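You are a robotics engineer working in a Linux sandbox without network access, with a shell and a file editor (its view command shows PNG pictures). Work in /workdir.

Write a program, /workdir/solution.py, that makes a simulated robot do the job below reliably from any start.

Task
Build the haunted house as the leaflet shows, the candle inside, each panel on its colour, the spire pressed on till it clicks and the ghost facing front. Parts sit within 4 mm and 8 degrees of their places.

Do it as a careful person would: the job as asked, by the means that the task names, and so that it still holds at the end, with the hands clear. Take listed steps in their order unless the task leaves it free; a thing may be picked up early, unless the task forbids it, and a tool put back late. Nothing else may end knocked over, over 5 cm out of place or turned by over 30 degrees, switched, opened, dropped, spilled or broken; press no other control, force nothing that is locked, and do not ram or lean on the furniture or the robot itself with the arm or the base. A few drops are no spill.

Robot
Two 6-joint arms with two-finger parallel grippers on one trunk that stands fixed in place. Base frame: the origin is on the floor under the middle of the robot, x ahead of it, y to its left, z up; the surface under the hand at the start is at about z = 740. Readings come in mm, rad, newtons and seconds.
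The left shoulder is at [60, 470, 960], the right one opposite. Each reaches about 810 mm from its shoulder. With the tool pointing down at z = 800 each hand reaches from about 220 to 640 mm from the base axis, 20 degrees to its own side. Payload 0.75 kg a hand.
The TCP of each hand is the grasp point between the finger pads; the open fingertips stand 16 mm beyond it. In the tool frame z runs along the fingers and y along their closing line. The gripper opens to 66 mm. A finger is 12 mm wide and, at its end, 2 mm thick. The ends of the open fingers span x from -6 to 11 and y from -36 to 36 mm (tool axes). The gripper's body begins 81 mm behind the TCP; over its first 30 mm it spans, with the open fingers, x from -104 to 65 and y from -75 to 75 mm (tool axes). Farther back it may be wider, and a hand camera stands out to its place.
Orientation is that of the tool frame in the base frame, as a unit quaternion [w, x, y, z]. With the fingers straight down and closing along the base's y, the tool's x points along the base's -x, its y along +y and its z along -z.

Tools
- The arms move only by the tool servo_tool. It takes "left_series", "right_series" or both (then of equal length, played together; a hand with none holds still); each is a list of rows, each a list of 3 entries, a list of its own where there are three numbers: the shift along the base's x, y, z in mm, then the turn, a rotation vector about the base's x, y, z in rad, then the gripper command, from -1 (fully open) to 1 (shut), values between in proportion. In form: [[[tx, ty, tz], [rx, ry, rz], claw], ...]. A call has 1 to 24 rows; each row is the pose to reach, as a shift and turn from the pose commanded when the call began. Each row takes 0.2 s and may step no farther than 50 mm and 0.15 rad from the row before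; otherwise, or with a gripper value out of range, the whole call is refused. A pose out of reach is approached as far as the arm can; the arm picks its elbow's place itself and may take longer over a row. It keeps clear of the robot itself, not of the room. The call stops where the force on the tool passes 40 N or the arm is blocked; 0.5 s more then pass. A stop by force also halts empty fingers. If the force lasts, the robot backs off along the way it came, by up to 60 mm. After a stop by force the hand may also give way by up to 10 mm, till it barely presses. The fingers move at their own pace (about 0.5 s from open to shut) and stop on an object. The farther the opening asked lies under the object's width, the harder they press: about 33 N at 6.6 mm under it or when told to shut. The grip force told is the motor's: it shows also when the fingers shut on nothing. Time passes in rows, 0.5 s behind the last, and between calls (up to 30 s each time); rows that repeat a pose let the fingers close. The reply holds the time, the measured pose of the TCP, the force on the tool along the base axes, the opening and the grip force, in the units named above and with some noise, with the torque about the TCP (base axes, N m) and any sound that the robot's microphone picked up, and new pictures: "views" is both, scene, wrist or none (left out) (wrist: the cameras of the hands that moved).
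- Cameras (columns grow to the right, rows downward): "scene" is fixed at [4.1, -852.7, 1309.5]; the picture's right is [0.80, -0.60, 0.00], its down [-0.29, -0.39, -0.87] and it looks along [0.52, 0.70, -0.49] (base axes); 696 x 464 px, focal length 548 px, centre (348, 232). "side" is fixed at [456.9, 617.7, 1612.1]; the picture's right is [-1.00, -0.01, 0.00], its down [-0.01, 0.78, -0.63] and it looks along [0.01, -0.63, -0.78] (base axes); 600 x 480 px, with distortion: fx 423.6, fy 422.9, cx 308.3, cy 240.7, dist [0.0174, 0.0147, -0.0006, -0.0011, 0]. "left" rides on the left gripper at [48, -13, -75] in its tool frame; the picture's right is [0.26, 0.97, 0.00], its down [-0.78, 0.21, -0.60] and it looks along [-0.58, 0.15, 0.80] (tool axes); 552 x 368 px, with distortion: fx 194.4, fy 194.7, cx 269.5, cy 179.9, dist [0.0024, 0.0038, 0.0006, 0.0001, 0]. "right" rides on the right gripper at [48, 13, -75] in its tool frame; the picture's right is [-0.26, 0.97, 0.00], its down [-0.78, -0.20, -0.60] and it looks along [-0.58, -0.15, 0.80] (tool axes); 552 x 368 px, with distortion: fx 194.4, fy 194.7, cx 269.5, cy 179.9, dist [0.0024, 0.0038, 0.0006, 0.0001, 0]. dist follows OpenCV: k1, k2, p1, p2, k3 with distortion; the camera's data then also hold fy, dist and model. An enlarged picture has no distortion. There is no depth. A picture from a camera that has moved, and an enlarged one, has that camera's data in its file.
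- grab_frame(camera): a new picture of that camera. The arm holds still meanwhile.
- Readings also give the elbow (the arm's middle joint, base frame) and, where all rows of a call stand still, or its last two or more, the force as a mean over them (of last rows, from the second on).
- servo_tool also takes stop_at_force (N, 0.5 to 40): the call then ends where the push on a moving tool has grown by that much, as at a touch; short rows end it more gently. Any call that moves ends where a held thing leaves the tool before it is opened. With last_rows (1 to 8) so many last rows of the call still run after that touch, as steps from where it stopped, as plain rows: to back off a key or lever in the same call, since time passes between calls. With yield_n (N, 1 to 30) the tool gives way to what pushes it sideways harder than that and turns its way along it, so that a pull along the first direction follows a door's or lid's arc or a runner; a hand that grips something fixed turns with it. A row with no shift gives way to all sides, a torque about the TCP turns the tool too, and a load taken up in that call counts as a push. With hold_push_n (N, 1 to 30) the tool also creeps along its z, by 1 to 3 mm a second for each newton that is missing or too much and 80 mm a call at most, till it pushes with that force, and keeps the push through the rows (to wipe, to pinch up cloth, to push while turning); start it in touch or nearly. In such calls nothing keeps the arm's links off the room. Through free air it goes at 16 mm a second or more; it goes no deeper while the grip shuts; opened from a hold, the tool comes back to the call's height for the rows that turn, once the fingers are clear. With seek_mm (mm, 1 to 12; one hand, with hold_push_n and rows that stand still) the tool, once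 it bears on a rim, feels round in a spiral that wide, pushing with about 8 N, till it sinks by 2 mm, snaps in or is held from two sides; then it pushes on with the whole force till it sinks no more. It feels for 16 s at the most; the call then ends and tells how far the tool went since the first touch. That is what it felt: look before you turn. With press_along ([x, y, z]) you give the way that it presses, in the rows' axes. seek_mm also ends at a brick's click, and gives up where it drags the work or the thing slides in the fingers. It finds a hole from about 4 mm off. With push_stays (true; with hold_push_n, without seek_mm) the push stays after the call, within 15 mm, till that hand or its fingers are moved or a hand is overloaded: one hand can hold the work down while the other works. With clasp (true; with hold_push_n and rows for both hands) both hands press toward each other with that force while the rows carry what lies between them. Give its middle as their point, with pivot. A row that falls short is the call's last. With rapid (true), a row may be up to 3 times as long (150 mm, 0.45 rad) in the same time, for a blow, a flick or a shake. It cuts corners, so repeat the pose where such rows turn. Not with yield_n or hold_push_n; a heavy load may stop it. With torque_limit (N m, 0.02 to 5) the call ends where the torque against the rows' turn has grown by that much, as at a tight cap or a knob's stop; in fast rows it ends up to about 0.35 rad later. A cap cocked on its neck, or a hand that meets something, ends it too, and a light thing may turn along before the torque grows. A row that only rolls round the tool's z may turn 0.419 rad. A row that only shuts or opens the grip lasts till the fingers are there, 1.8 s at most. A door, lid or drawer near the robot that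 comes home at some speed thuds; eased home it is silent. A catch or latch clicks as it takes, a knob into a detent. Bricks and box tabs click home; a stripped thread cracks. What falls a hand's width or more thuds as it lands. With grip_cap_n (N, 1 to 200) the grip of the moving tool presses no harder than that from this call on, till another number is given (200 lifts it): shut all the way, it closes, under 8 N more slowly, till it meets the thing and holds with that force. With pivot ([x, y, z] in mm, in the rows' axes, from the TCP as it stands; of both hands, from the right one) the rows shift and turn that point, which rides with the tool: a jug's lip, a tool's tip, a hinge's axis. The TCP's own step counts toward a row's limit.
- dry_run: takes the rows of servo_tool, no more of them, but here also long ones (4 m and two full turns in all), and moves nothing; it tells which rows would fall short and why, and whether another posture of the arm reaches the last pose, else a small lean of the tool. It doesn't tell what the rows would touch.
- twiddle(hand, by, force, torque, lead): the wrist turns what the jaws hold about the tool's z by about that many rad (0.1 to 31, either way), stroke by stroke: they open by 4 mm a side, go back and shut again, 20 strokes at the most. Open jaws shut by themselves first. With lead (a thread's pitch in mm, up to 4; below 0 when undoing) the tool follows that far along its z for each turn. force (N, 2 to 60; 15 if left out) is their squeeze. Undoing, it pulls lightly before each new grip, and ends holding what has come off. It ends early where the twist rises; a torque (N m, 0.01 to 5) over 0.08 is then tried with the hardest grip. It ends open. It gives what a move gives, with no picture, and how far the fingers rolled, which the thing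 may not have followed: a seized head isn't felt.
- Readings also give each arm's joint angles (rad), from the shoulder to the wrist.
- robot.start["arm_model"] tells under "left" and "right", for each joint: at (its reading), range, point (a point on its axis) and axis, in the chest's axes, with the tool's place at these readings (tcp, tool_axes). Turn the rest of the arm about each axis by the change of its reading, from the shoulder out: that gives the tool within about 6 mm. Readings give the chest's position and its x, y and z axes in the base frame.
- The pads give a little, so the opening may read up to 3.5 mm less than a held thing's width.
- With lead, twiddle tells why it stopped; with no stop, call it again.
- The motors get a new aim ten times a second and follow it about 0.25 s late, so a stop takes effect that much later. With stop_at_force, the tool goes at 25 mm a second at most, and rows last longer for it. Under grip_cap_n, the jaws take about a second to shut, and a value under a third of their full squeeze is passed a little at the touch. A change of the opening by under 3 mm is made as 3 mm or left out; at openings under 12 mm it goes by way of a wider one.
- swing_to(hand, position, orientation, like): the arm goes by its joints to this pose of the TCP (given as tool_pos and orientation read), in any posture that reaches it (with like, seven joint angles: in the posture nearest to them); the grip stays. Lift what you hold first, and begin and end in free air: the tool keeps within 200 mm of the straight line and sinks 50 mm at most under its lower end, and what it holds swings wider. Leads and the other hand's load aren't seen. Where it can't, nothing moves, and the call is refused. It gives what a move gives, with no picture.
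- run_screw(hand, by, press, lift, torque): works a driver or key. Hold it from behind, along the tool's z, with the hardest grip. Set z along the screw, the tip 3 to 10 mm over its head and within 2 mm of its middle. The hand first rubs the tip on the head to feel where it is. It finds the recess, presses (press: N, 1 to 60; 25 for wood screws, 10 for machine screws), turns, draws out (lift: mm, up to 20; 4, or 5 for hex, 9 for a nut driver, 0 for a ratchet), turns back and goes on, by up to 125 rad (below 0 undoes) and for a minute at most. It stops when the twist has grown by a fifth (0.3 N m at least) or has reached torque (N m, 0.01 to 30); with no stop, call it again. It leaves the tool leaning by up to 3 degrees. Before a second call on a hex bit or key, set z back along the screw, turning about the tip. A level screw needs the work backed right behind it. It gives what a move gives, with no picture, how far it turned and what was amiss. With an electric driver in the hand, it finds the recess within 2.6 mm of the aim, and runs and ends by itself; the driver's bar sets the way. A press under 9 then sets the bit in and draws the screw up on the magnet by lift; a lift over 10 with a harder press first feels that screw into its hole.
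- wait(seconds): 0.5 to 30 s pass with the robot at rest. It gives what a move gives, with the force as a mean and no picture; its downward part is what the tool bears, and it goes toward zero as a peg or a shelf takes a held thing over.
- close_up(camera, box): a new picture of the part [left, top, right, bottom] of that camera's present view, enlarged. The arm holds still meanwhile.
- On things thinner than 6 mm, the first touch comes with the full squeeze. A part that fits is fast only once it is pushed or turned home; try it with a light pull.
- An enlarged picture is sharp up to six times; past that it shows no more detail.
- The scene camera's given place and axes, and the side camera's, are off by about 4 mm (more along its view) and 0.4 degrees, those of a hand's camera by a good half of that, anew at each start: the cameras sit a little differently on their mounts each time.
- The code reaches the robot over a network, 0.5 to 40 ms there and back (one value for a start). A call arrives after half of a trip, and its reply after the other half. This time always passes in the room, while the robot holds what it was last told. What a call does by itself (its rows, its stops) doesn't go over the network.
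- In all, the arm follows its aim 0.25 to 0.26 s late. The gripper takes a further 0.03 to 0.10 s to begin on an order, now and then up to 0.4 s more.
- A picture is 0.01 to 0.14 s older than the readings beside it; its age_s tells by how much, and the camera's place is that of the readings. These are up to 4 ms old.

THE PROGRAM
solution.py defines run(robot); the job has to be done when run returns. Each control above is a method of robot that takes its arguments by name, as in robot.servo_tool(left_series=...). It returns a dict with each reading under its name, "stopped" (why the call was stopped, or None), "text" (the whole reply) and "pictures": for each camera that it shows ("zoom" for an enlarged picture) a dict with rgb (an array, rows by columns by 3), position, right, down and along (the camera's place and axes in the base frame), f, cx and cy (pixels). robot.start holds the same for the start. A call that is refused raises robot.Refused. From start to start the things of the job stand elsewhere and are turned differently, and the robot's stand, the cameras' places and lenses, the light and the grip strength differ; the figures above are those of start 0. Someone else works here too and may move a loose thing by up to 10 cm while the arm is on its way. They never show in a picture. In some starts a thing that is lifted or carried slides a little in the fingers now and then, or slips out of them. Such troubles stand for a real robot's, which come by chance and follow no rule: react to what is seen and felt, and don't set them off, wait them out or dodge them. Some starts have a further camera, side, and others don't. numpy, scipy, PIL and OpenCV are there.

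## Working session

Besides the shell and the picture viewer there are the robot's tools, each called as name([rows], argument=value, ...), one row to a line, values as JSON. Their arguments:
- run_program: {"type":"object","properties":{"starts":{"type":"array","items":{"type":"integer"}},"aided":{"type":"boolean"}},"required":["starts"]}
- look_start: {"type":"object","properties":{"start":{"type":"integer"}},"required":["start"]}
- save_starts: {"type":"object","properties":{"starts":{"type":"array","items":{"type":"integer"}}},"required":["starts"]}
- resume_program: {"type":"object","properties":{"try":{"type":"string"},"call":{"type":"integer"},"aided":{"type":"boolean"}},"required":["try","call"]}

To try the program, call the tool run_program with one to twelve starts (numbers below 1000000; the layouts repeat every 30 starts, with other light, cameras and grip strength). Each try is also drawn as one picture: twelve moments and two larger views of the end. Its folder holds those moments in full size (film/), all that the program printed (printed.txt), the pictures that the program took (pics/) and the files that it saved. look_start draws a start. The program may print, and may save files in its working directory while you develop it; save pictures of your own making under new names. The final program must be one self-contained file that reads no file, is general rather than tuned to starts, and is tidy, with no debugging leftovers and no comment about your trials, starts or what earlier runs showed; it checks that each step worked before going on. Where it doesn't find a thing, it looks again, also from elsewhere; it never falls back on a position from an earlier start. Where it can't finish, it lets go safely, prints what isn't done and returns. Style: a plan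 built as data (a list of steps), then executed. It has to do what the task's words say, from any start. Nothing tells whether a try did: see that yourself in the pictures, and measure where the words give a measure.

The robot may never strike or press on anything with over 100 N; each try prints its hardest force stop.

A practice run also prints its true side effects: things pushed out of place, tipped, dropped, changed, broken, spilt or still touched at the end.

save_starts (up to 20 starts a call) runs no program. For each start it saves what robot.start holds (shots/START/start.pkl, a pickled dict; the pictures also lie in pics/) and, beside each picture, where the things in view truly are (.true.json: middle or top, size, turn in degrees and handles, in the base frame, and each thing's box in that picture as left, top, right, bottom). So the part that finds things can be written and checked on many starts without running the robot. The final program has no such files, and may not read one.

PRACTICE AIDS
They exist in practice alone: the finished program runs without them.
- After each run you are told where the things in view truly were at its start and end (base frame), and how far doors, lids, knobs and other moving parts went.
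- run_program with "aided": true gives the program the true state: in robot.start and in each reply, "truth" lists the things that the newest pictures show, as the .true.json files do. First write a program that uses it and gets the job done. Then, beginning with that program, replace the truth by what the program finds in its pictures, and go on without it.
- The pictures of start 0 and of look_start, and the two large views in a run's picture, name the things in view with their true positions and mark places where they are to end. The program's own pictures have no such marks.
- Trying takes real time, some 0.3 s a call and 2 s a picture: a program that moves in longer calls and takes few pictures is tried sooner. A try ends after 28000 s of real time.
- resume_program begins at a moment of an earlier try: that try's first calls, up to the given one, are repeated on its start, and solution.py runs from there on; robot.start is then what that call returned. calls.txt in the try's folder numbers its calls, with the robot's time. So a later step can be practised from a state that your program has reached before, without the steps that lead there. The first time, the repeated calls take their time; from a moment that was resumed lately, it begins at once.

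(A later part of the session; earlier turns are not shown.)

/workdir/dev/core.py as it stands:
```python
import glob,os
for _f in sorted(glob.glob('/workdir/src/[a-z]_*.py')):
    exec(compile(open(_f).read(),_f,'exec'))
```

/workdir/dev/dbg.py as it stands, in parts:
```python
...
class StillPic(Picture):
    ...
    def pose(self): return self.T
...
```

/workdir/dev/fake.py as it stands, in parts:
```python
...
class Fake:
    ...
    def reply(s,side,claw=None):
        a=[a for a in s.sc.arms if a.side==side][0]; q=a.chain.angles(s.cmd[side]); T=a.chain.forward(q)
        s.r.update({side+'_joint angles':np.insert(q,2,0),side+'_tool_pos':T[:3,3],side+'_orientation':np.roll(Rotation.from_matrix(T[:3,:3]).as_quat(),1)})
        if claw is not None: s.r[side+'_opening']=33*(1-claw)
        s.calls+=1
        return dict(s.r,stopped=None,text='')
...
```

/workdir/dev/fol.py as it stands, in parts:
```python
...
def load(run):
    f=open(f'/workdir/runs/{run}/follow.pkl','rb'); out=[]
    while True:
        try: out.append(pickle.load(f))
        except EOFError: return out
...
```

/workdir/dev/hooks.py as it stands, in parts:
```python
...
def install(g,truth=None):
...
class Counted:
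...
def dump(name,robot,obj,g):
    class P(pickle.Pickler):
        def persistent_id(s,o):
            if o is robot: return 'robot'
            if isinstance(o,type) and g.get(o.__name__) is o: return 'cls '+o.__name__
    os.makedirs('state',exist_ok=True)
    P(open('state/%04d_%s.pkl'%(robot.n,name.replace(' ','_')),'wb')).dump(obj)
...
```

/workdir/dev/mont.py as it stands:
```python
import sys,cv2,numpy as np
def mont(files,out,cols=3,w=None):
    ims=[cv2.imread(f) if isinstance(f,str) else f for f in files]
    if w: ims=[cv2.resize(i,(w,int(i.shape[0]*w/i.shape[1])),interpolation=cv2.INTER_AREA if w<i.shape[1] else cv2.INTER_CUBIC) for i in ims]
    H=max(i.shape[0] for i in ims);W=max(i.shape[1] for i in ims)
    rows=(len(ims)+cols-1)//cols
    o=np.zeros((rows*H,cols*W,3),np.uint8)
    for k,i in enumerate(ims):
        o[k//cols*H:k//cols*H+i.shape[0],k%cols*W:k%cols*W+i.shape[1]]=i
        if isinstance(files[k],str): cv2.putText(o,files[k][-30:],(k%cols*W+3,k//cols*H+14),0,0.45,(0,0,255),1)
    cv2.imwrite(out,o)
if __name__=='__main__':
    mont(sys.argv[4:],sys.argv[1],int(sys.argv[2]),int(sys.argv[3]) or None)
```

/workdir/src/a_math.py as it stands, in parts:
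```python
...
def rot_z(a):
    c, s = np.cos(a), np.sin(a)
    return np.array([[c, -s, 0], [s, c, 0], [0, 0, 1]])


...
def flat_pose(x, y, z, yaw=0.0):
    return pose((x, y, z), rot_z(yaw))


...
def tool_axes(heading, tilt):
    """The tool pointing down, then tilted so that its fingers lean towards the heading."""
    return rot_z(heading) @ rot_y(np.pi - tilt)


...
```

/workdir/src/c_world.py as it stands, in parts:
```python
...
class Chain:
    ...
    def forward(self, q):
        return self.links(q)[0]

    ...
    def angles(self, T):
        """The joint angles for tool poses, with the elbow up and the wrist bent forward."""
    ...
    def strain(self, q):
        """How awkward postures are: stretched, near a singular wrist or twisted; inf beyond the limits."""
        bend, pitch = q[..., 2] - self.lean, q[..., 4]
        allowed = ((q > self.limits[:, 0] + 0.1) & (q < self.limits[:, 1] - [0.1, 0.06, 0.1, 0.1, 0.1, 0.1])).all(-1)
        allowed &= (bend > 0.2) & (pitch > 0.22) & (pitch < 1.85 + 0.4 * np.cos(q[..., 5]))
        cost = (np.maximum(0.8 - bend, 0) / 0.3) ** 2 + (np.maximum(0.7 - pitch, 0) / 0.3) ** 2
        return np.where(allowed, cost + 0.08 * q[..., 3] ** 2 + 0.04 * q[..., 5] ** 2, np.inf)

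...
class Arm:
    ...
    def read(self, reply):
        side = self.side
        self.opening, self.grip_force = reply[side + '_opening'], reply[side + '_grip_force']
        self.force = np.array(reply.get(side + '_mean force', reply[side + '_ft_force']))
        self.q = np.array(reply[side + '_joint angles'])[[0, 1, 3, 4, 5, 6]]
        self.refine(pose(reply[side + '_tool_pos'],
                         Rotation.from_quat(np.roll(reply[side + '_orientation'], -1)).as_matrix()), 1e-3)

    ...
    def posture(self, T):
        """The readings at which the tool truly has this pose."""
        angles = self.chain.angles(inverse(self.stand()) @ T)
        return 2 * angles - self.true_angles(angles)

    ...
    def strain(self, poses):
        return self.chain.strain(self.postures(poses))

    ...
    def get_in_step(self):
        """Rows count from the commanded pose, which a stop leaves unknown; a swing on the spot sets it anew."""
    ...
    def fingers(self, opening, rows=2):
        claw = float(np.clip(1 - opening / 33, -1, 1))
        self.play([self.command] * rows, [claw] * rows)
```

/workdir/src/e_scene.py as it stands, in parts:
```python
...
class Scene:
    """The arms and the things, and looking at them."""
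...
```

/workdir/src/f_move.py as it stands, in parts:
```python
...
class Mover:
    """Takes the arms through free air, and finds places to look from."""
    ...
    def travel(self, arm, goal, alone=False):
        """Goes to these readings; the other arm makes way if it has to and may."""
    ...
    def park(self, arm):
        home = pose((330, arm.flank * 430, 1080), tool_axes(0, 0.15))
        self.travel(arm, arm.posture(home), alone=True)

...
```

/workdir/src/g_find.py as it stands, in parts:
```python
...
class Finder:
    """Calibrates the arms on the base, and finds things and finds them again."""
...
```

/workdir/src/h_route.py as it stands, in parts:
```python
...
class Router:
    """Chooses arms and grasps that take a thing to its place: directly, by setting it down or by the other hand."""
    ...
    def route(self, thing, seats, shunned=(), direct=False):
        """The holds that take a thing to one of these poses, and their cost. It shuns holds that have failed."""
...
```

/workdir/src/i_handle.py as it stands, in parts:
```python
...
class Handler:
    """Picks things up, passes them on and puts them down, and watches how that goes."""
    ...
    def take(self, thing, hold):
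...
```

View /workdir/v/a.png

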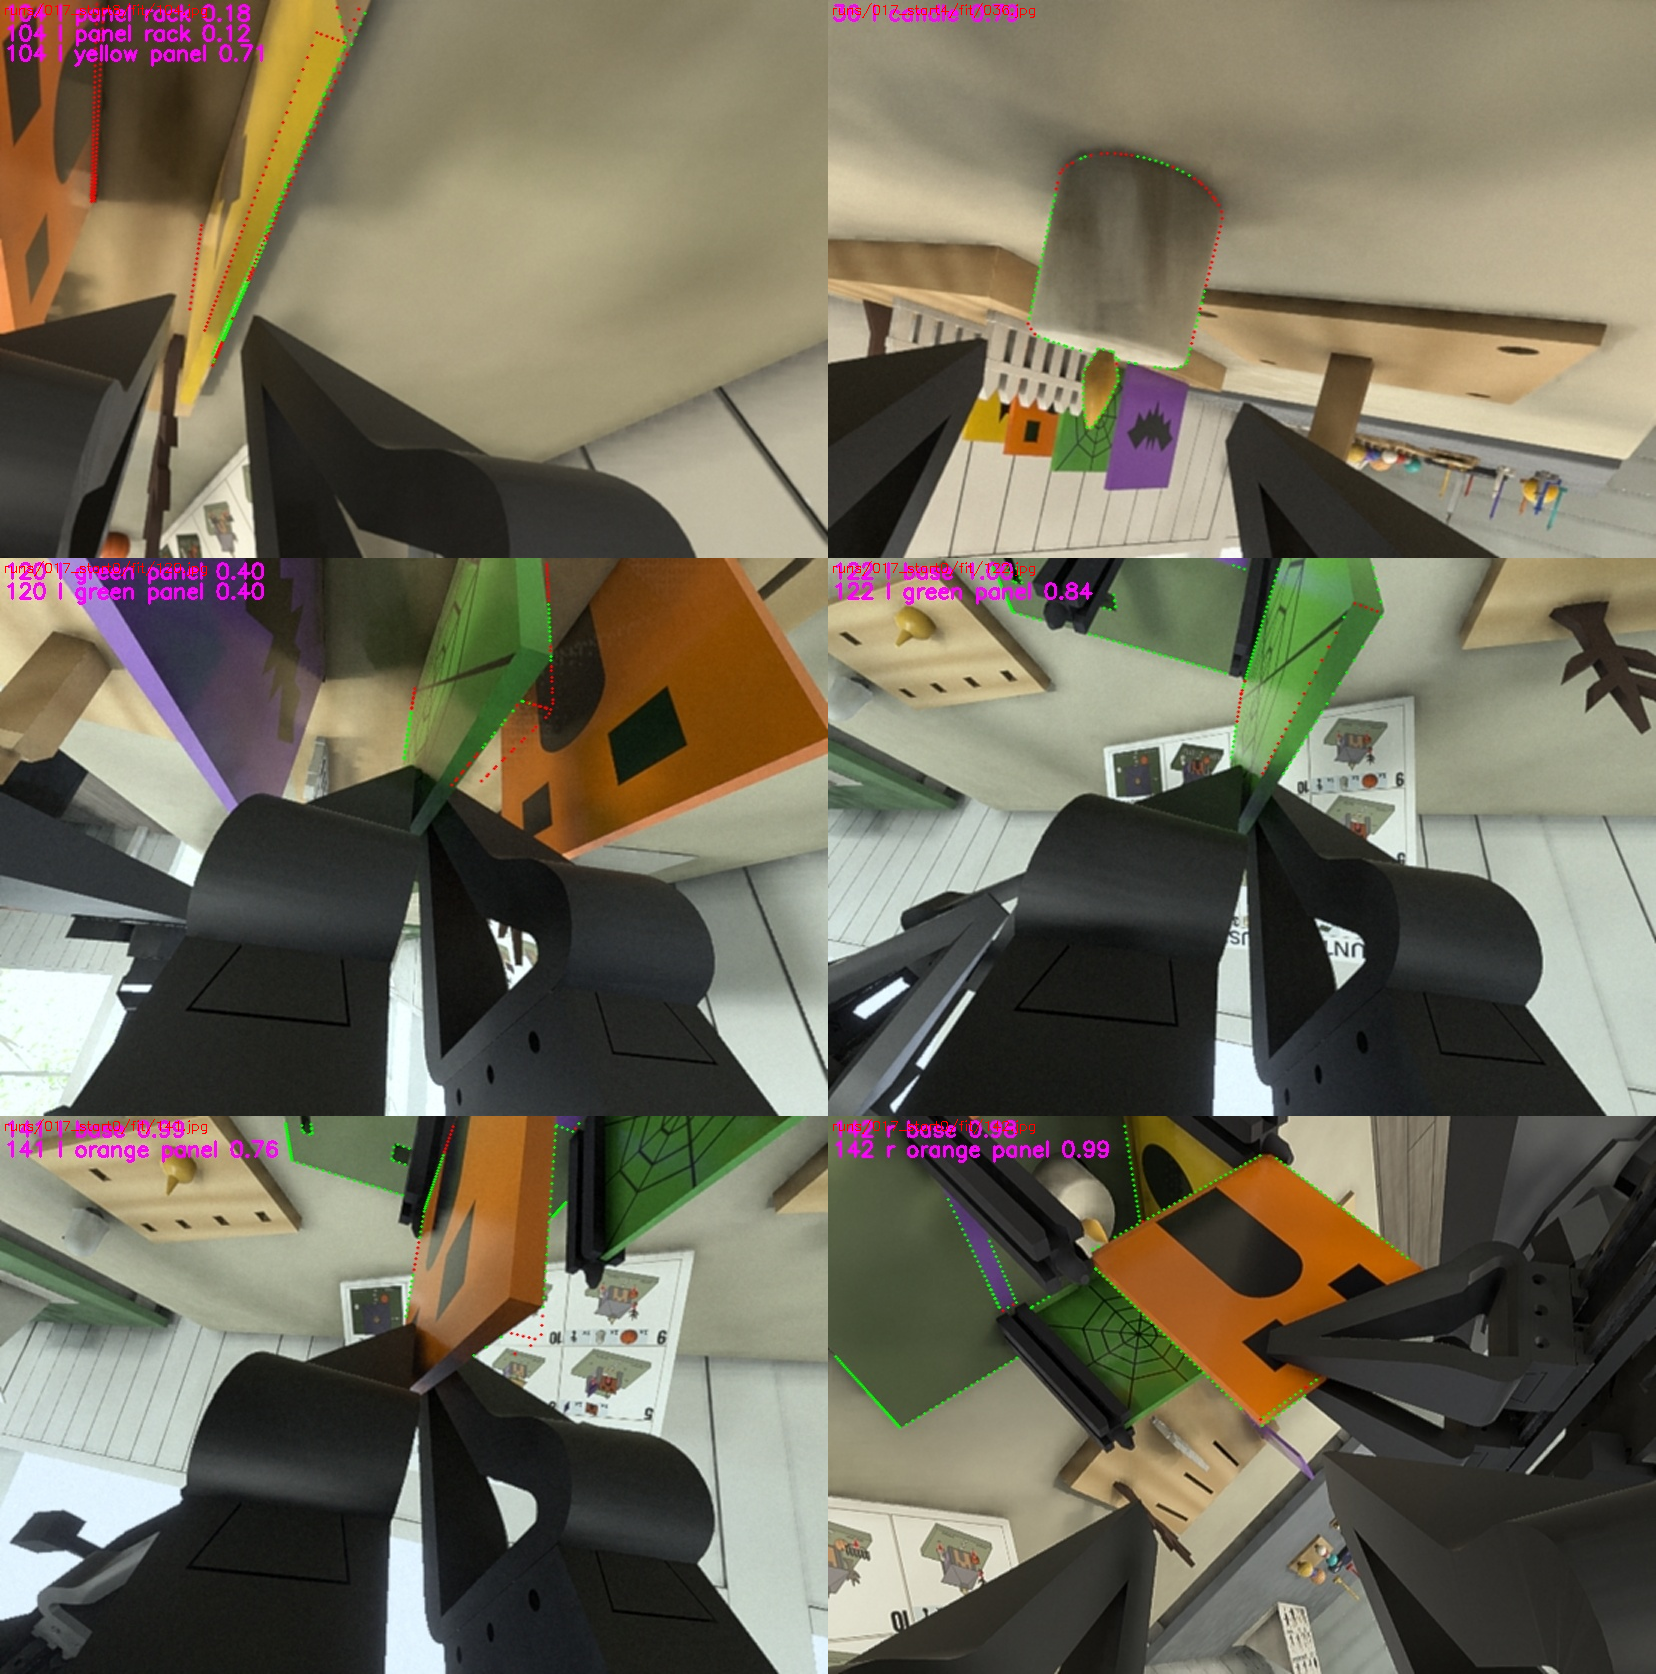

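```bash
cd /workdir; python dev/mont.py v/a.png 3 660 runs/017_start0/fit/{130,131,132,133,134,135,119,120,121}.jpg; ls runs/017_start4/film
```

```text
00_0s.png
01_17s.png
02_35s.png
03_54s.png
04_69s.png
05_82s.png
06_97s.png
07_116s.png
08_136s.png
09_169s.png
10_196s.png
11_207s.png
```

View /workdir/v/a.png

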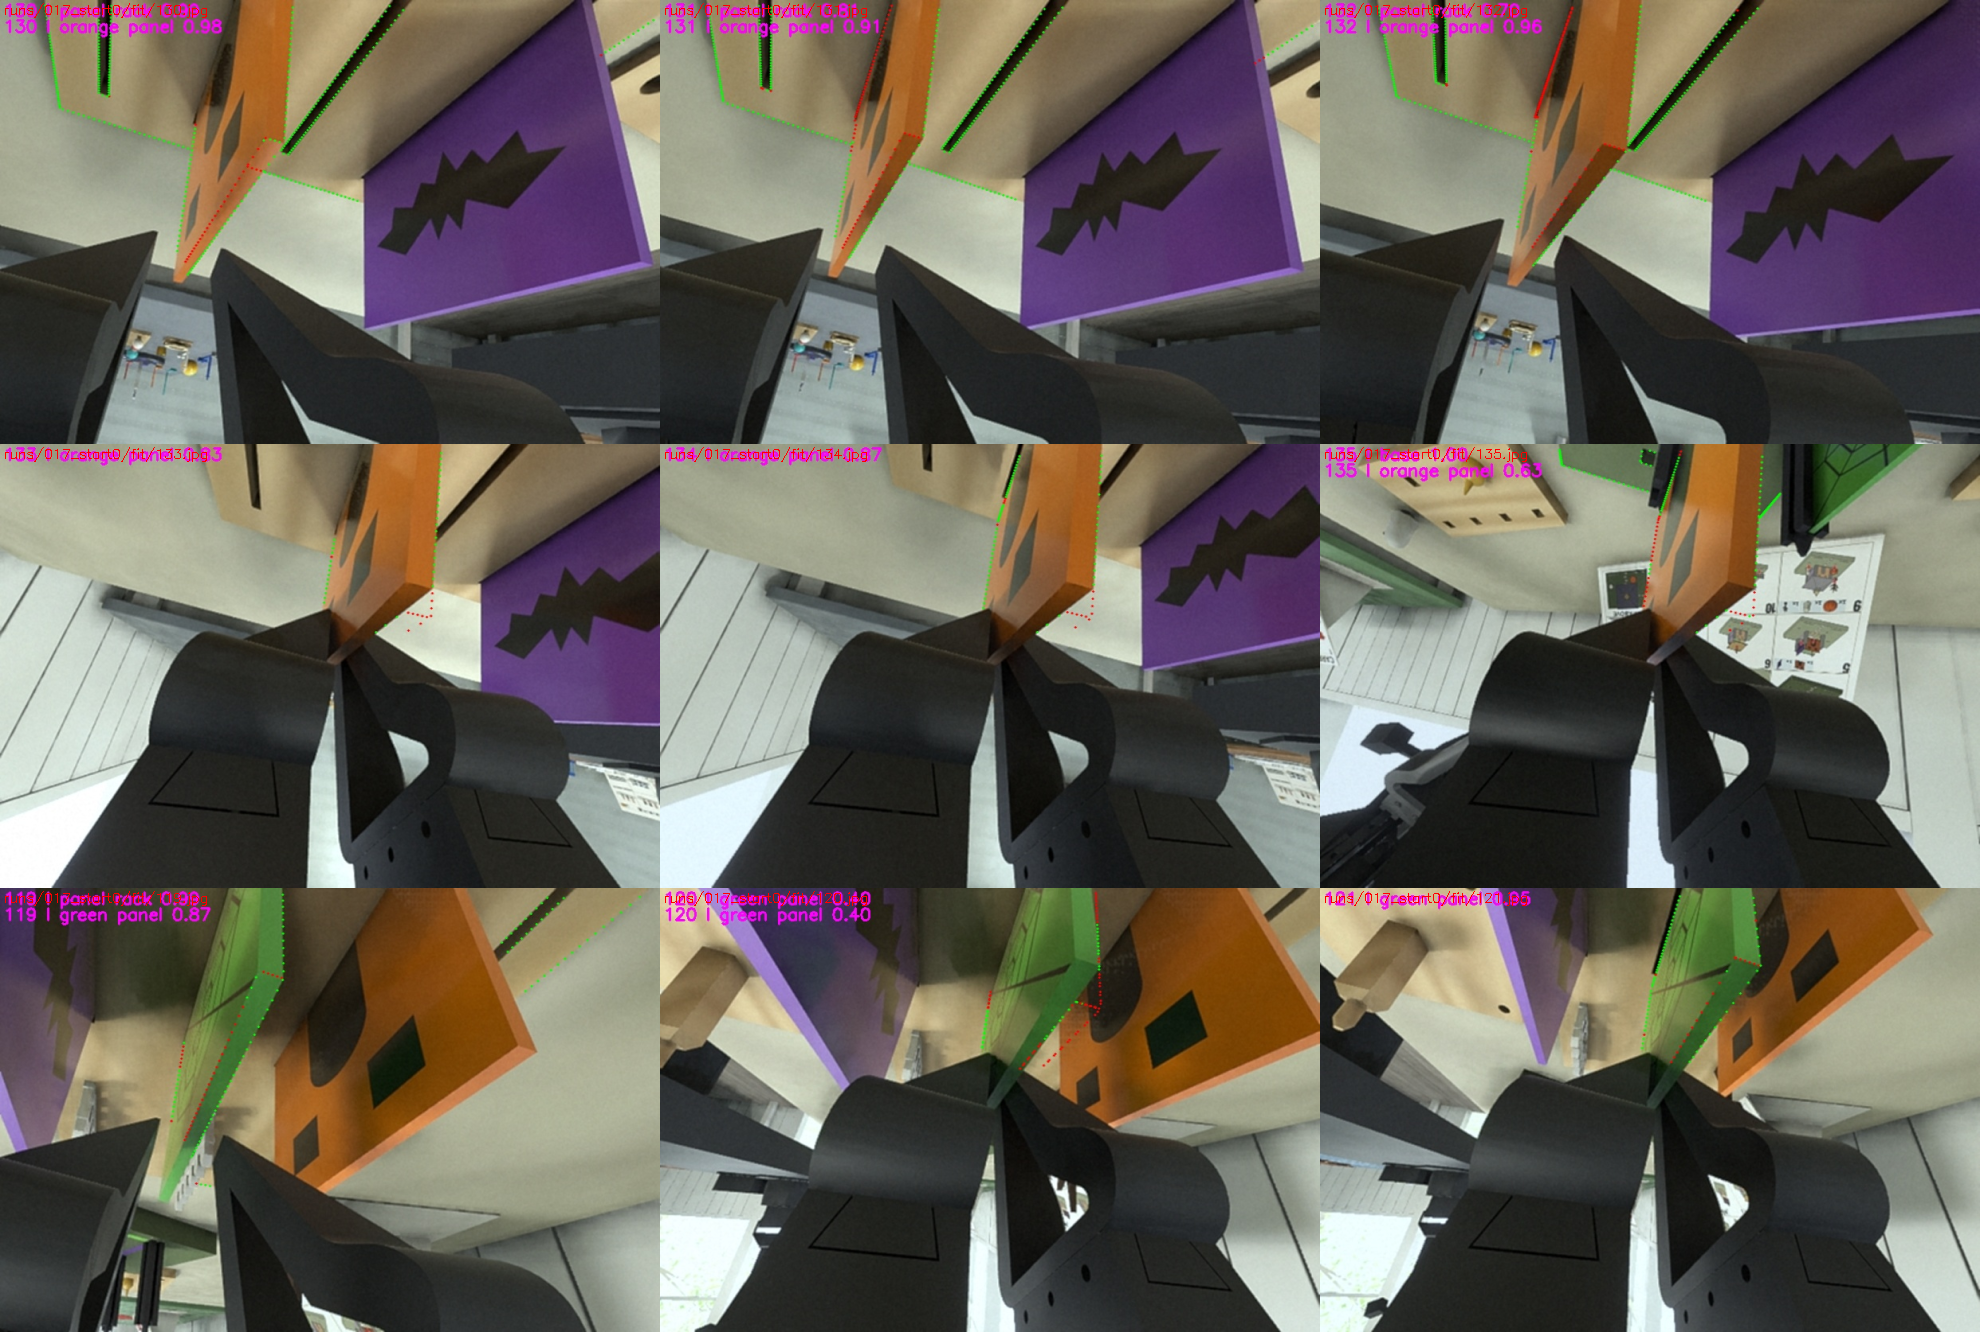

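View /workdir/runs/017_start4/film.png

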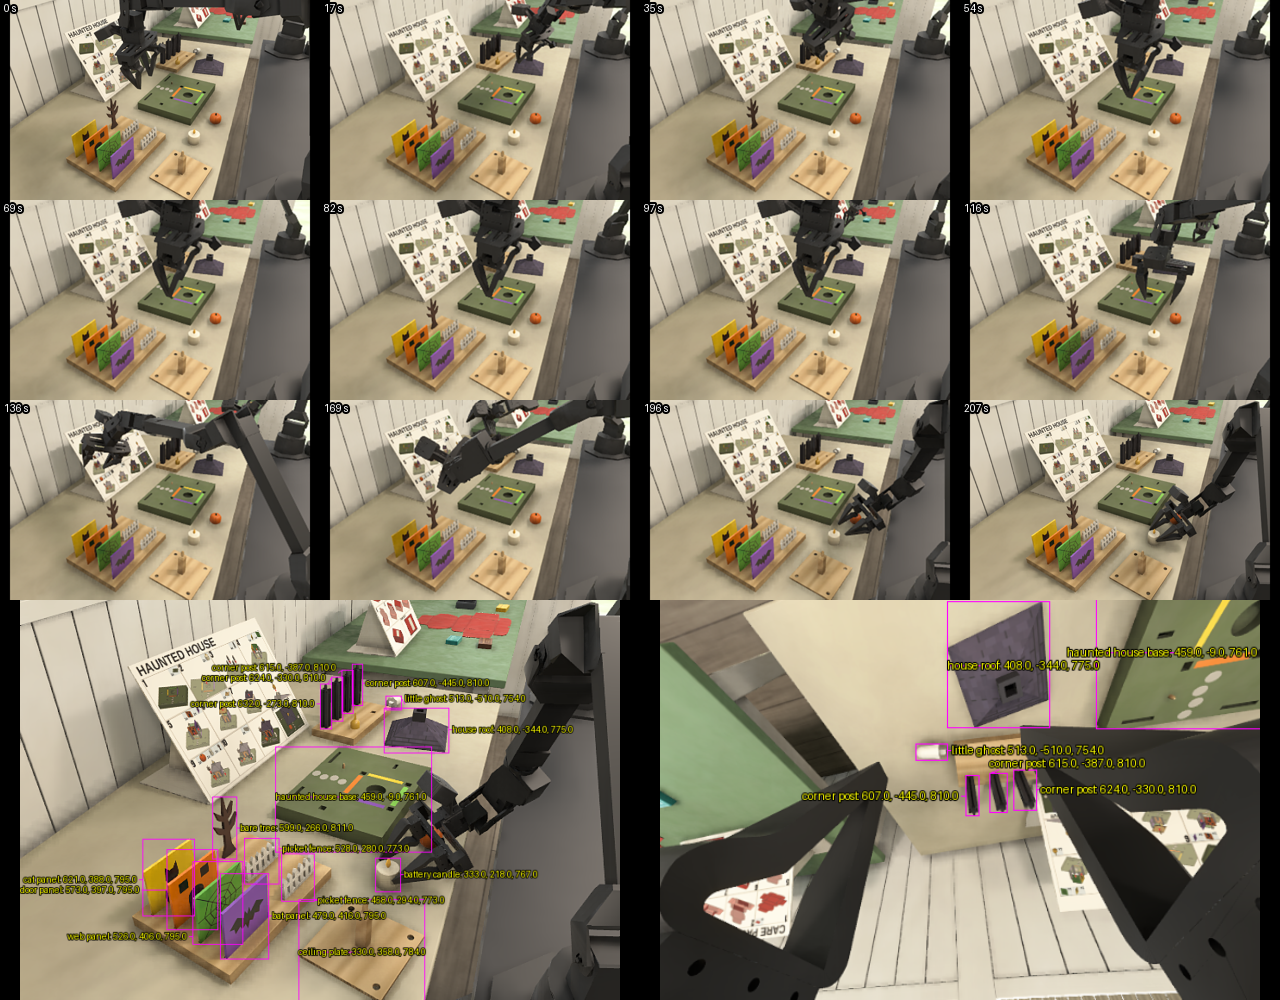

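```bash
cd /workdir; ls runs/017_start4/state; cp solution.py dev/exp_full.py; cat > solution.py <<'E'
import sys,time; sys.path.insert(0,'/workdir/dev')
import core,hooks,traceback,glob
from dbg import *
def run(robot):
    wrap,L=hooks.install(vars(core)); robot=hooks.Counted(robot)
    sc=hooks.load('/workdir/runs/017_start4/state/0076_candle.pkl',robot,vars(core))
    mv=Mover(sc); fi=Finder(sc,mv); ro=Router(sc); ha=Handler(sc,mv,fi); t0=time.time()
    wrap(Arm,'moved',lambda r,a,reply:L(a.side,a.lag()*1e3,'\n'.join(l for l in reply['text'].split('\n') if not l.startswith(('right','chest','left')))))
    base=sc.things['base']; t=sc.things['candle']
    H,c=ro.route(t,[base.pose@flat_pose(0,40,-13)])
    try: ha.take(t,H[0])
    except Trouble as e: print(e)
    print(open('log.txt').read()[-5000:])
E
```

```text
0076_candle.pkl
```

resume_program(try="017_start4", call=76)

```text
start 4: the program ran to its end; ended at 211 s after 21 calls; force stops 0; side effects: house candle is still touched; picture: runs/018_start4/film.png
truly, at the start (base frame, mm): haunted house base middle [459.0, -9.0, 761.0], turned 84.0 degrees; battery candle middle [333.0, 218.0, 767.0], turned 50.0 degrees; corner post middle [632.0, -273.0, 810.0], turned -98.0 degrees; corner post middle [624.0, -330.0, 810.0], turned -98.0 degrees; corner post middle [615.0, -387.0, 810.0], turned -98.0 degrees; corner post middle [607.0, -445.0, 810.0], turned -98.0 degrees; door panel middle [573.0, 397.0, 795.0], turned -101.0 degrees; bat panel middle [479.0, 416.0, 795.0], turned -101.0 degrees; cat panel middle [621.0, 388.0, 795.0], turned -101.0 degrees; web panel middle [526.0, 406.0, 795.0], turned -101.0 degrees; ceiling plate middle [330.0, 358.0, 784.0], turned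 -103.0 degrees; house roof middle [408.0, -344.0, 775.0], turned -173.0 degrees; bare tree middle [599.0, 266.0, 811.0], turned -101.0 degrees; little ghost middle [513.0, -510.0, 754.0], turned -8.0 degrees; picket fence middle [458.0, 294.0, 773.0], turned -101.0 degrees; picket fence middle [528.0, 280.0, 773.0], turned -101.0 degrees
truly, at the end (base frame, mm): haunted house base middle [459.0, -9.0, 761.0], turned 84.0 degrees; battery candle middle [337.0, 212.0, 808.0], turned 51.0 degrees; corner post middle [632.0, -273.0, 810.0], turned -98.0 degrees; corner post middle [624.0, -330.0, 810.0], turned -98.0 degrees; corner post middle [615.0, -387.0, 810.0], turned -98.0 degrees; corner post middle [607.0, -445.0, 810.0], turned -98.0 degrees; door panel middle [573.0, 397.0, 795.0], turned -101.0 degrees; bat panel middle [479.0, 416.0, 795.0], turned -101.0 degrees; cat panel middle [621.0, 388.0, 795.0], turned -101.0 degrees; web panel middle [526.0, 406.0, 795.0], turned -101.0 degrees; ceiling plate middle [330.0, 358.0, 784.0], turned -103.0 degrees; house roof middle [408.0, -344.0, 775.0], turned -173.0 degrees; bare tree middle [599.0, 266.0, 811.0], turned -101.0 degrees; little ghost middle [513.0, -510.0, 754.0], turned -8.0 degrees; picket fence middle [458.0, 294.0, 773.0], turned -101.0 degrees; picket fence middle [528.0, 280.0, 773.0], turned -101.0 degrees
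   3 right [ 1.  23.  -5.   2.2  1.7  3.4] time_s: 183.0
   4 right [ 2.5 23.  -4.8  1.2  1.8  4.7] time_s: 183.7
   5 left [-0.8 36.7 -2.3  1.2 -2.3 -2.8] time_s: 185.0
   9 left [ -7.5   2.7  10.4   6.3   2.1 -13.4] time_s: 190.8
  13 left [-4.3 -7.1 11.3 -4.1 -7.3  7.4] time_s: 196.1
  14 left [-11.  -11.9   5.2  -4.5 -10.    6.6] time_s: 196.8
  15   p1 l candle sh 0.94 n 79 su 6 [-3.6  0.9 -2.5  0.   0.2 -0.2]
  16 left [-15.4 -15.9   0.1  -8.9   0.1   1.1] time_s: 197.8
  16   p2 l candle sh 0.81 n 79 su 9 [ 1.1  0.1  1.1  0.  -0.   0. ]
  18 left [ -4.7 -20.9   3.6  -2.    0.3   8.7] time_s: 199.2
  19 left [-11.1 -19.3  13.1  -7.5  -1.1   8.9] time_s: 200.3
  19 left [ -9.3 -21.6  -1.7  -4.   -0.7  10.6] time_s: 201.4
  20   p3 l candle sh 0.74 n 65 su 1 [ 0.  -0.4  0.3  0.1  0.   0.6]
  21 left [ -9.2 -22.9   1.   -0.6   0.4   2.2] time_s: 203.3
  22 left [-13.2 -23.1  10.1  -9.8   0.9  12.1] time_s: 204.4
  23 left [-11.  -24.7   2.3 -10.1   0.3  15.4] time_s: 205.6
  24 left [ -4.7 -22.3  12.   -9.4   0.1  13.3] time_s: 206.7
  26 left [ -5.9 -21.1   9.5  -9.4   0.1  11.5] time_s: 208.4
  27   p4 l candle sh 0.90 n 63 su 0 [ 0.9  0.1  0.1 -0.1 -0.   0.2]
  29 left [-10.7  16.   -6.1  -7.2  -5.8   9.3] time_s: 210.8
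  30   p5 l candle sh 0.95 n 58 su 0 [ 0.4  0.2 -0.   0.1 -0.3  0.2]
```

```bash
cd /workdir; cat > solution.py <<'E'
import sys,time; sys.path.insert(0,'/workdir/dev')
import core,hooks,traceback,glob
from dbg import *
def run(robot):
    sc=Scene(robot); a=sc.arms[0]; mv=Mover(sc)
    for b in sc.arms: b.get_in_step()
    mv.park(sc.arms[1])
    def probe(poses):
        rows=[[*np.reshape(gap(a.command,T),(2,3)).tolist(),-1.0] for T in poses]
        try: r=robot.dry_run(left_series=rows)
        except robot.Refused as e: return str(e)
        return r
    q=np.array([1.3,0.7,1.9,-1.1,1.3,2.7]); T=a.chain.forward(q); print(T)
    path=[a.chain.forward(x) for x in np.linspace(a.q,q,12)[1:]]
    r=probe(path+[pose((-10*k,0,0))@T for k in range(1,12)]); print(r if isinstance(r,str) else {k:v for k,v in r.items()})
    T=pose((400,100,850),tool_axes(0,50*DEG))
    r=probe([pose((-15*k,0,0))@T for k in range(0,20)]); print(r if isinstance(r,str) else r['text'])
E
```

```text
(no output)
```

run_program(starts=[4])

```text
start 4: the program ran to its end; ended at 6 s after 5 calls; force stops 0; side effects: none; picture: runs/019_start4/film.png
truly, at the start (base frame, mm): haunted house base middle [459.0, -9.0, 761.0], turned 84.0 degrees; battery candle middle [333.0, 218.0, 767.0], turned 50.0 degrees; corner post middle [632.0, -273.0, 810.0], turned -98.0 degrees; corner post middle [624.0, -330.0, 810.0], turned -98.0 degrees; corner post middle [615.0, -387.0, 810.0], turned -98.0 degrees; corner post middle [607.0, -445.0, 810.0], turned -98.0 degrees; door panel middle [573.0, 397.0, 795.0], turned -101.0 degrees; bat panel middle [479.0, 416.0, 795.0], turned -101.0 degrees; cat panel middle [621.0, 388.0, 795.0], turned -101.0 degrees; web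 panel middle [526.0, 406.0, 795.0], turned -101.0 degrees; ceiling plate middle [330.0, 358.0, 784.0], turned -103.0 degrees; house roof middle [408.0, -344.0, 775.0], turned -173.0 degrees; bare tree middle [599.0, 266.0, 811.0], turned -101.0 degrees; little ghost middle [513.0, -510.0, 754.0], turned -8.0 degrees; picket fence middle [458.0, 294.0, 773.0], turned -101.0 degrees; picket fence middle [528.0, 280.0, 773.0], turned -101.0 degrees
truly, at the end (base frame, mm): haunted house base middle [459.0, -9.0, 761.0], turned 84.0 degrees; battery candle middle [333.0, 218.0, 767.0], turned 50.0 degrees; corner post middle [632.0, -273.0, 810.0], turned -98.0 degrees; corner post middle [624.0, -330.0, 810.0], turned -98.0 degrees; corner post middle [615.0, -387.0, 810.0], turned -98.0 degrees; corner post middle [607.0, -445.0, 810.0], turned -98.0 degrees; door panel middle [573.0, 397.0, 795.0], turned -101.0 degrees; bat panel middle [479.0, 416.0, 795.0], turned -101.0 degrees; cat panel middle [621.0, 388.0, 795.0], turned -101.0 degrees; web panel middle [526.0, 406.0, 795.0], turned -101.0 degrees; ceiling plate middle [330.0, 358.0, 784.0], turned -103.0 degrees; house roof middle [408.0, -344.0, 775.0], turned -173.0 degrees; bare tree middle [599.0, 266.0, 811.0], turned -101.0 degrees; little ghost middle [513.0, -510.0, 754.0], turned -8.0 degrees; picket fence middle [458.0, 294.0, 773.0], turned -101.0 degrees; picket fence middle [528.0, 280.0, 773.0], turned -101.0 degrees
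[[ -0.34  -0.55   0.76 317.77]
 [ -0.32   0.83   0.46 182.35]
 [ -0.89  -0.09  -0.45 803.28]
 [  0.     0.     0.     1.  ]]
{'stopped': None, 'text': "left hand would fall short: row 13, 14, 15, 16, 17, 18, 19, 20, 21, 22 (row 13: the arm would meet the robot's body; short by 13.0 mm and 0.0 rad; no clear posture reaches the last pose from here)", 'left hand would fall short': "row 13, 14, 15, 16, 17, 18, 19, 20, 21, 22 (row 13: the arm would meet the robot's body; short by 13.0 mm and 0.0 rad; no clear posture reaches the last pose from here)", 'pictures': {}}
left hand would fall short: row 17, 18, 19, 20 (row 17: the arm would meet the robot's body; short by 13.0 mm and 0.0 rad; no clear posture reaches the last pose from here)
```

```bash
cd /workdir; cat > solution.py <<'E'
import sys,time,re; sys.path.insert(0,'/workdir/dev')
import core,hooks,traceback,glob
from dbg import *
def run(robot):
    sc=Scene(robot); a,b=sc.arms; mv=Mover(sc); rnd=np.random.default_rng(int(robot.start['left_tool_pos'][0]*10)); out=[]
    for c in sc.arms: c.get_in_step()
    mv.park(b)
    def probe(T,d,kind):
        q=a.chain.angles(T); line=[pose(d*k)@T for k in range(1,19)]
        if not np.isfinite(a.chain.strain(a.chain.angles(np.array([T]+line)))).all(): return 0
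        poses=[a.chain.forward(x) for x in np.linspace(a.q,q,7)[1:]]+line
        rows=[[*np.reshape(gap(a.command,T),(2,3)).tolist(),-1.0] for T in poses]
        try: t=robot.dry_run(left_series=rows)['text']
        except robot.Refused as e: return 0
        out.append((kind,poses,t,b.q.copy(),b.opening)); return 1
    n=0
    while n<200:
        R=tool_axes(rnd.uniform(-np.pi,np.pi),rnd.uniform(-1.4,1.4))@rot_z(rnd.uniform(-.6,.6))
        w=np.array([rnd.uniform(220,300),rnd.uniform(-200,560),rnd.uniform(800,1250)])
        n+=probe(pose(w+200*R[:,2],R),np.array([-10,0,0]),'body')
    pickle.dump(out,open('probe.pkl','wb'))
    mv.park(a); sc.floor=740
    for k in range(8):
        while True:
            Tb=pose((330,0,1030),tool_axes(rnd.uniform(-np.pi,np.pi),rnd.uniform(-1.5,1.5))@rot_z(rnd.uniform(-.6,.6)))
            if b.chain.strain(b.chain.angles(Tb))<1 and mv.way(b,b.posture(Tb)): break
        mv.travel(b,b.posture(Tb)); b.fingers(4,4); n=0; tries=0
        while n<12 and tries<5000:
            tries+=1
            R=tool_axes(rnd.uniform(-np.pi,np.pi),rnd.uniform(-1.6,1.6))@rot_z(rnd.uniform(-.6,.6))
            if R[:,2]@Tb[:3,2]<0.7: n+=probe(pose(Tb[:3,3]+rnd.normal(size=3)*15-R[:,2]*130,R),R[:,2]*8,'hand')
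    pickle.dump(out,open('probe.pkl','wb'))
E
```

```text
(no output)
```

run_program(starts=[4,0])

```text
start 4: the program ran to its end; ended at 75 s after 321 calls; force stops 0; side effects: none; picture: runs/020_start4/film.png
truly, at the start (base frame, mm): haunted house base middle [459.0, -9.0, 761.0], turned 84.0 degrees; battery candle middle [333.0, 218.0, 767.0], turned 50.0 degrees; corner post middle [632.0, -273.0, 810.0], turned -98.0 degrees; corner post middle [624.0, -330.0, 810.0], turned -98.0 degrees; corner post middle [615.0, -387.0, 810.0], turned -98.0 degrees; corner post middle [607.0, -445.0, 810.0], turned -98.0 degrees; door panel middle [573.0, 397.0, 795.0], turned -101.0 degrees; bat panel middle [479.0, 416.0, 795.0], turned -101.0 degrees; cat panel middle [621.0, 388.0, 795.0], turned -101.0 degrees; web panel middle [526.0, 406.0, 795.0], turned -101.0 degrees; ceiling plate middle [330.0, 358.0, 784.0], turned -103.0 degrees; house roof middle [408.0, -344.0, 775.0], turned -173.0 degrees; bare tree middle [599.0, 266.0, 811.0], turned -101.0 degrees; little ghost middle [513.0, -510.0, 754.0], turned -8.0 degrees; picket fence middle [458.0, 294.0, 773.0], turned -101.0 degrees; picket fence middle [528.0, 280.0, 773.0], turned -101.0 degrees
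truly, at the end (base frame, mm): haunted house base middle [459.0, -9.0, 761.0], turned 84.0 degrees; battery candle middle [333.0, 218.0, 767.0], turned 50.0 degrees; corner post middle [632.0, -273.0, 810.0], turned -98.0 degrees; corner post middle [624.0, -330.0, 810.0], turned -98.0 degrees; corner post middle [615.0, -387.0, 810.0], turned -98.0 degrees; corner post middle [607.0, -445.0, 810.0], turned -98.0 degrees; door panel middle [573.0, 397.0, 795.0], turned -101.0 degrees; bat panel middle [479.0, 416.0, 795.0], turned -101.0 degrees; cat panel middle [621.0, 388.0, 795.0], turned -101.0 degrees; web panel middle [526.0, 406.0, 795.0], turned -101.0 degrees; ceiling plate middle [330.0, 358.0, 784.0], turned -103.0 degrees; house roof middle [408.0, -344.0, 775.0], turned -173.0 degrees; bare tree middle [599.0, 266.0, 811.0], turned -101.0 degrees; little ghost middle [513.0, -510.0, 754.0], turned -8.0 degrees; picket fence middle [458.0, 294.0, 773.0], turned -101.0 degrees; picket fence middle [528.0, 280.0, 773.0], turned -101.0 degrees

start 0: the program ran to its end; ended at 68 s after 319 calls; force stops 0; side effects: none; picture: runs/020_start0/film.png
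truly, at the start (base frame, mm): haunted house base middle [445.0, -40.0, 761.0], turned -25.0 degrees; battery candle middle [304.0, 161.0, 767.0], turned -84.0 degrees; corner post middle [587.0, -282.0, 810.0], turned -89.0 degrees; corner post middle [588.0, -340.0, 810.0], turned -89.0 degrees; corner post middle [590.0, -398.0, 810.0], turned -89.0 degrees; corner post middle [591.0, -456.0, 810.0], turned -89.0 degrees; door panel middle [546.0, 362.0, 795.0], turned -91.0 degrees; bat panel middle [450.0, 364.0, 795.0], turned -91.0 degrees; cat panel middle [594.0, 362.0, 795.0], turned -91.0 degrees; web panel middle [498.0, 363.0, 795.0], turned -91.0 degrees; ceiling plate middle [331.0, 291.0, 784.0], turned -96.0 degrees; house roof middle [353.0, -418.0, 775.0], turned 167.0 degrees; bare tree middle [595.0, 238.0, 811.0], turned -91.0 degrees; little ghost middle [579.0, -542.0, 773.0], turned -34.0 degrees; picket fence middle [451.0, 240.0, 773.0], turned -91.0 degrees; picket fence middle [523.0, 239.0, 773.0], turned -91.0 degrees
truly, at the end (base frame, mm): haunted house base middle [445.0, -40.0, 761.0], turned -25.0 degrees; battery candle middle [304.0, 161.0, 767.0], turned -84.0 degrees; corner post middle [587.0, -282.0, 810.0], turned -89.0 degrees; corner post middle [588.0, -340.0, 810.0], turned -89.0 degrees; corner post middle [590.0, -398.0, 810.0], turned -89.0 degrees; corner post middle [591.0, -456.0, 810.0], turned -89.0 degrees; door panel middle [546.0, 362.0, 795.0], turned -91.0 degrees; bat panel middle [450.0, 364.0, 795.0], turned -91.0 degrees; cat panel middle [594.0, 362.0, 795.0], turned -91.0 degrees; web panel middle [498.0, 363.0, 795.0], turned -91.0 degrees; ceiling plate middle [331.0, 291.0, 784.0], turned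 -96.0 degrees; house roof middle [353.0, -418.0, 775.0], turned 167.0 degrees; bare tree middle [595.0, 238.0, 811.0], turned -91.0 degrees; little ghost middle [579.0, -542.0, 773.0], turned -34.0 degrees; picket fence middle [451.0, 240.0, 773.0], turned -91.0 degrees; picket fence middle [523.0, 239.0, 773.0], turned -91.0 degrees
```

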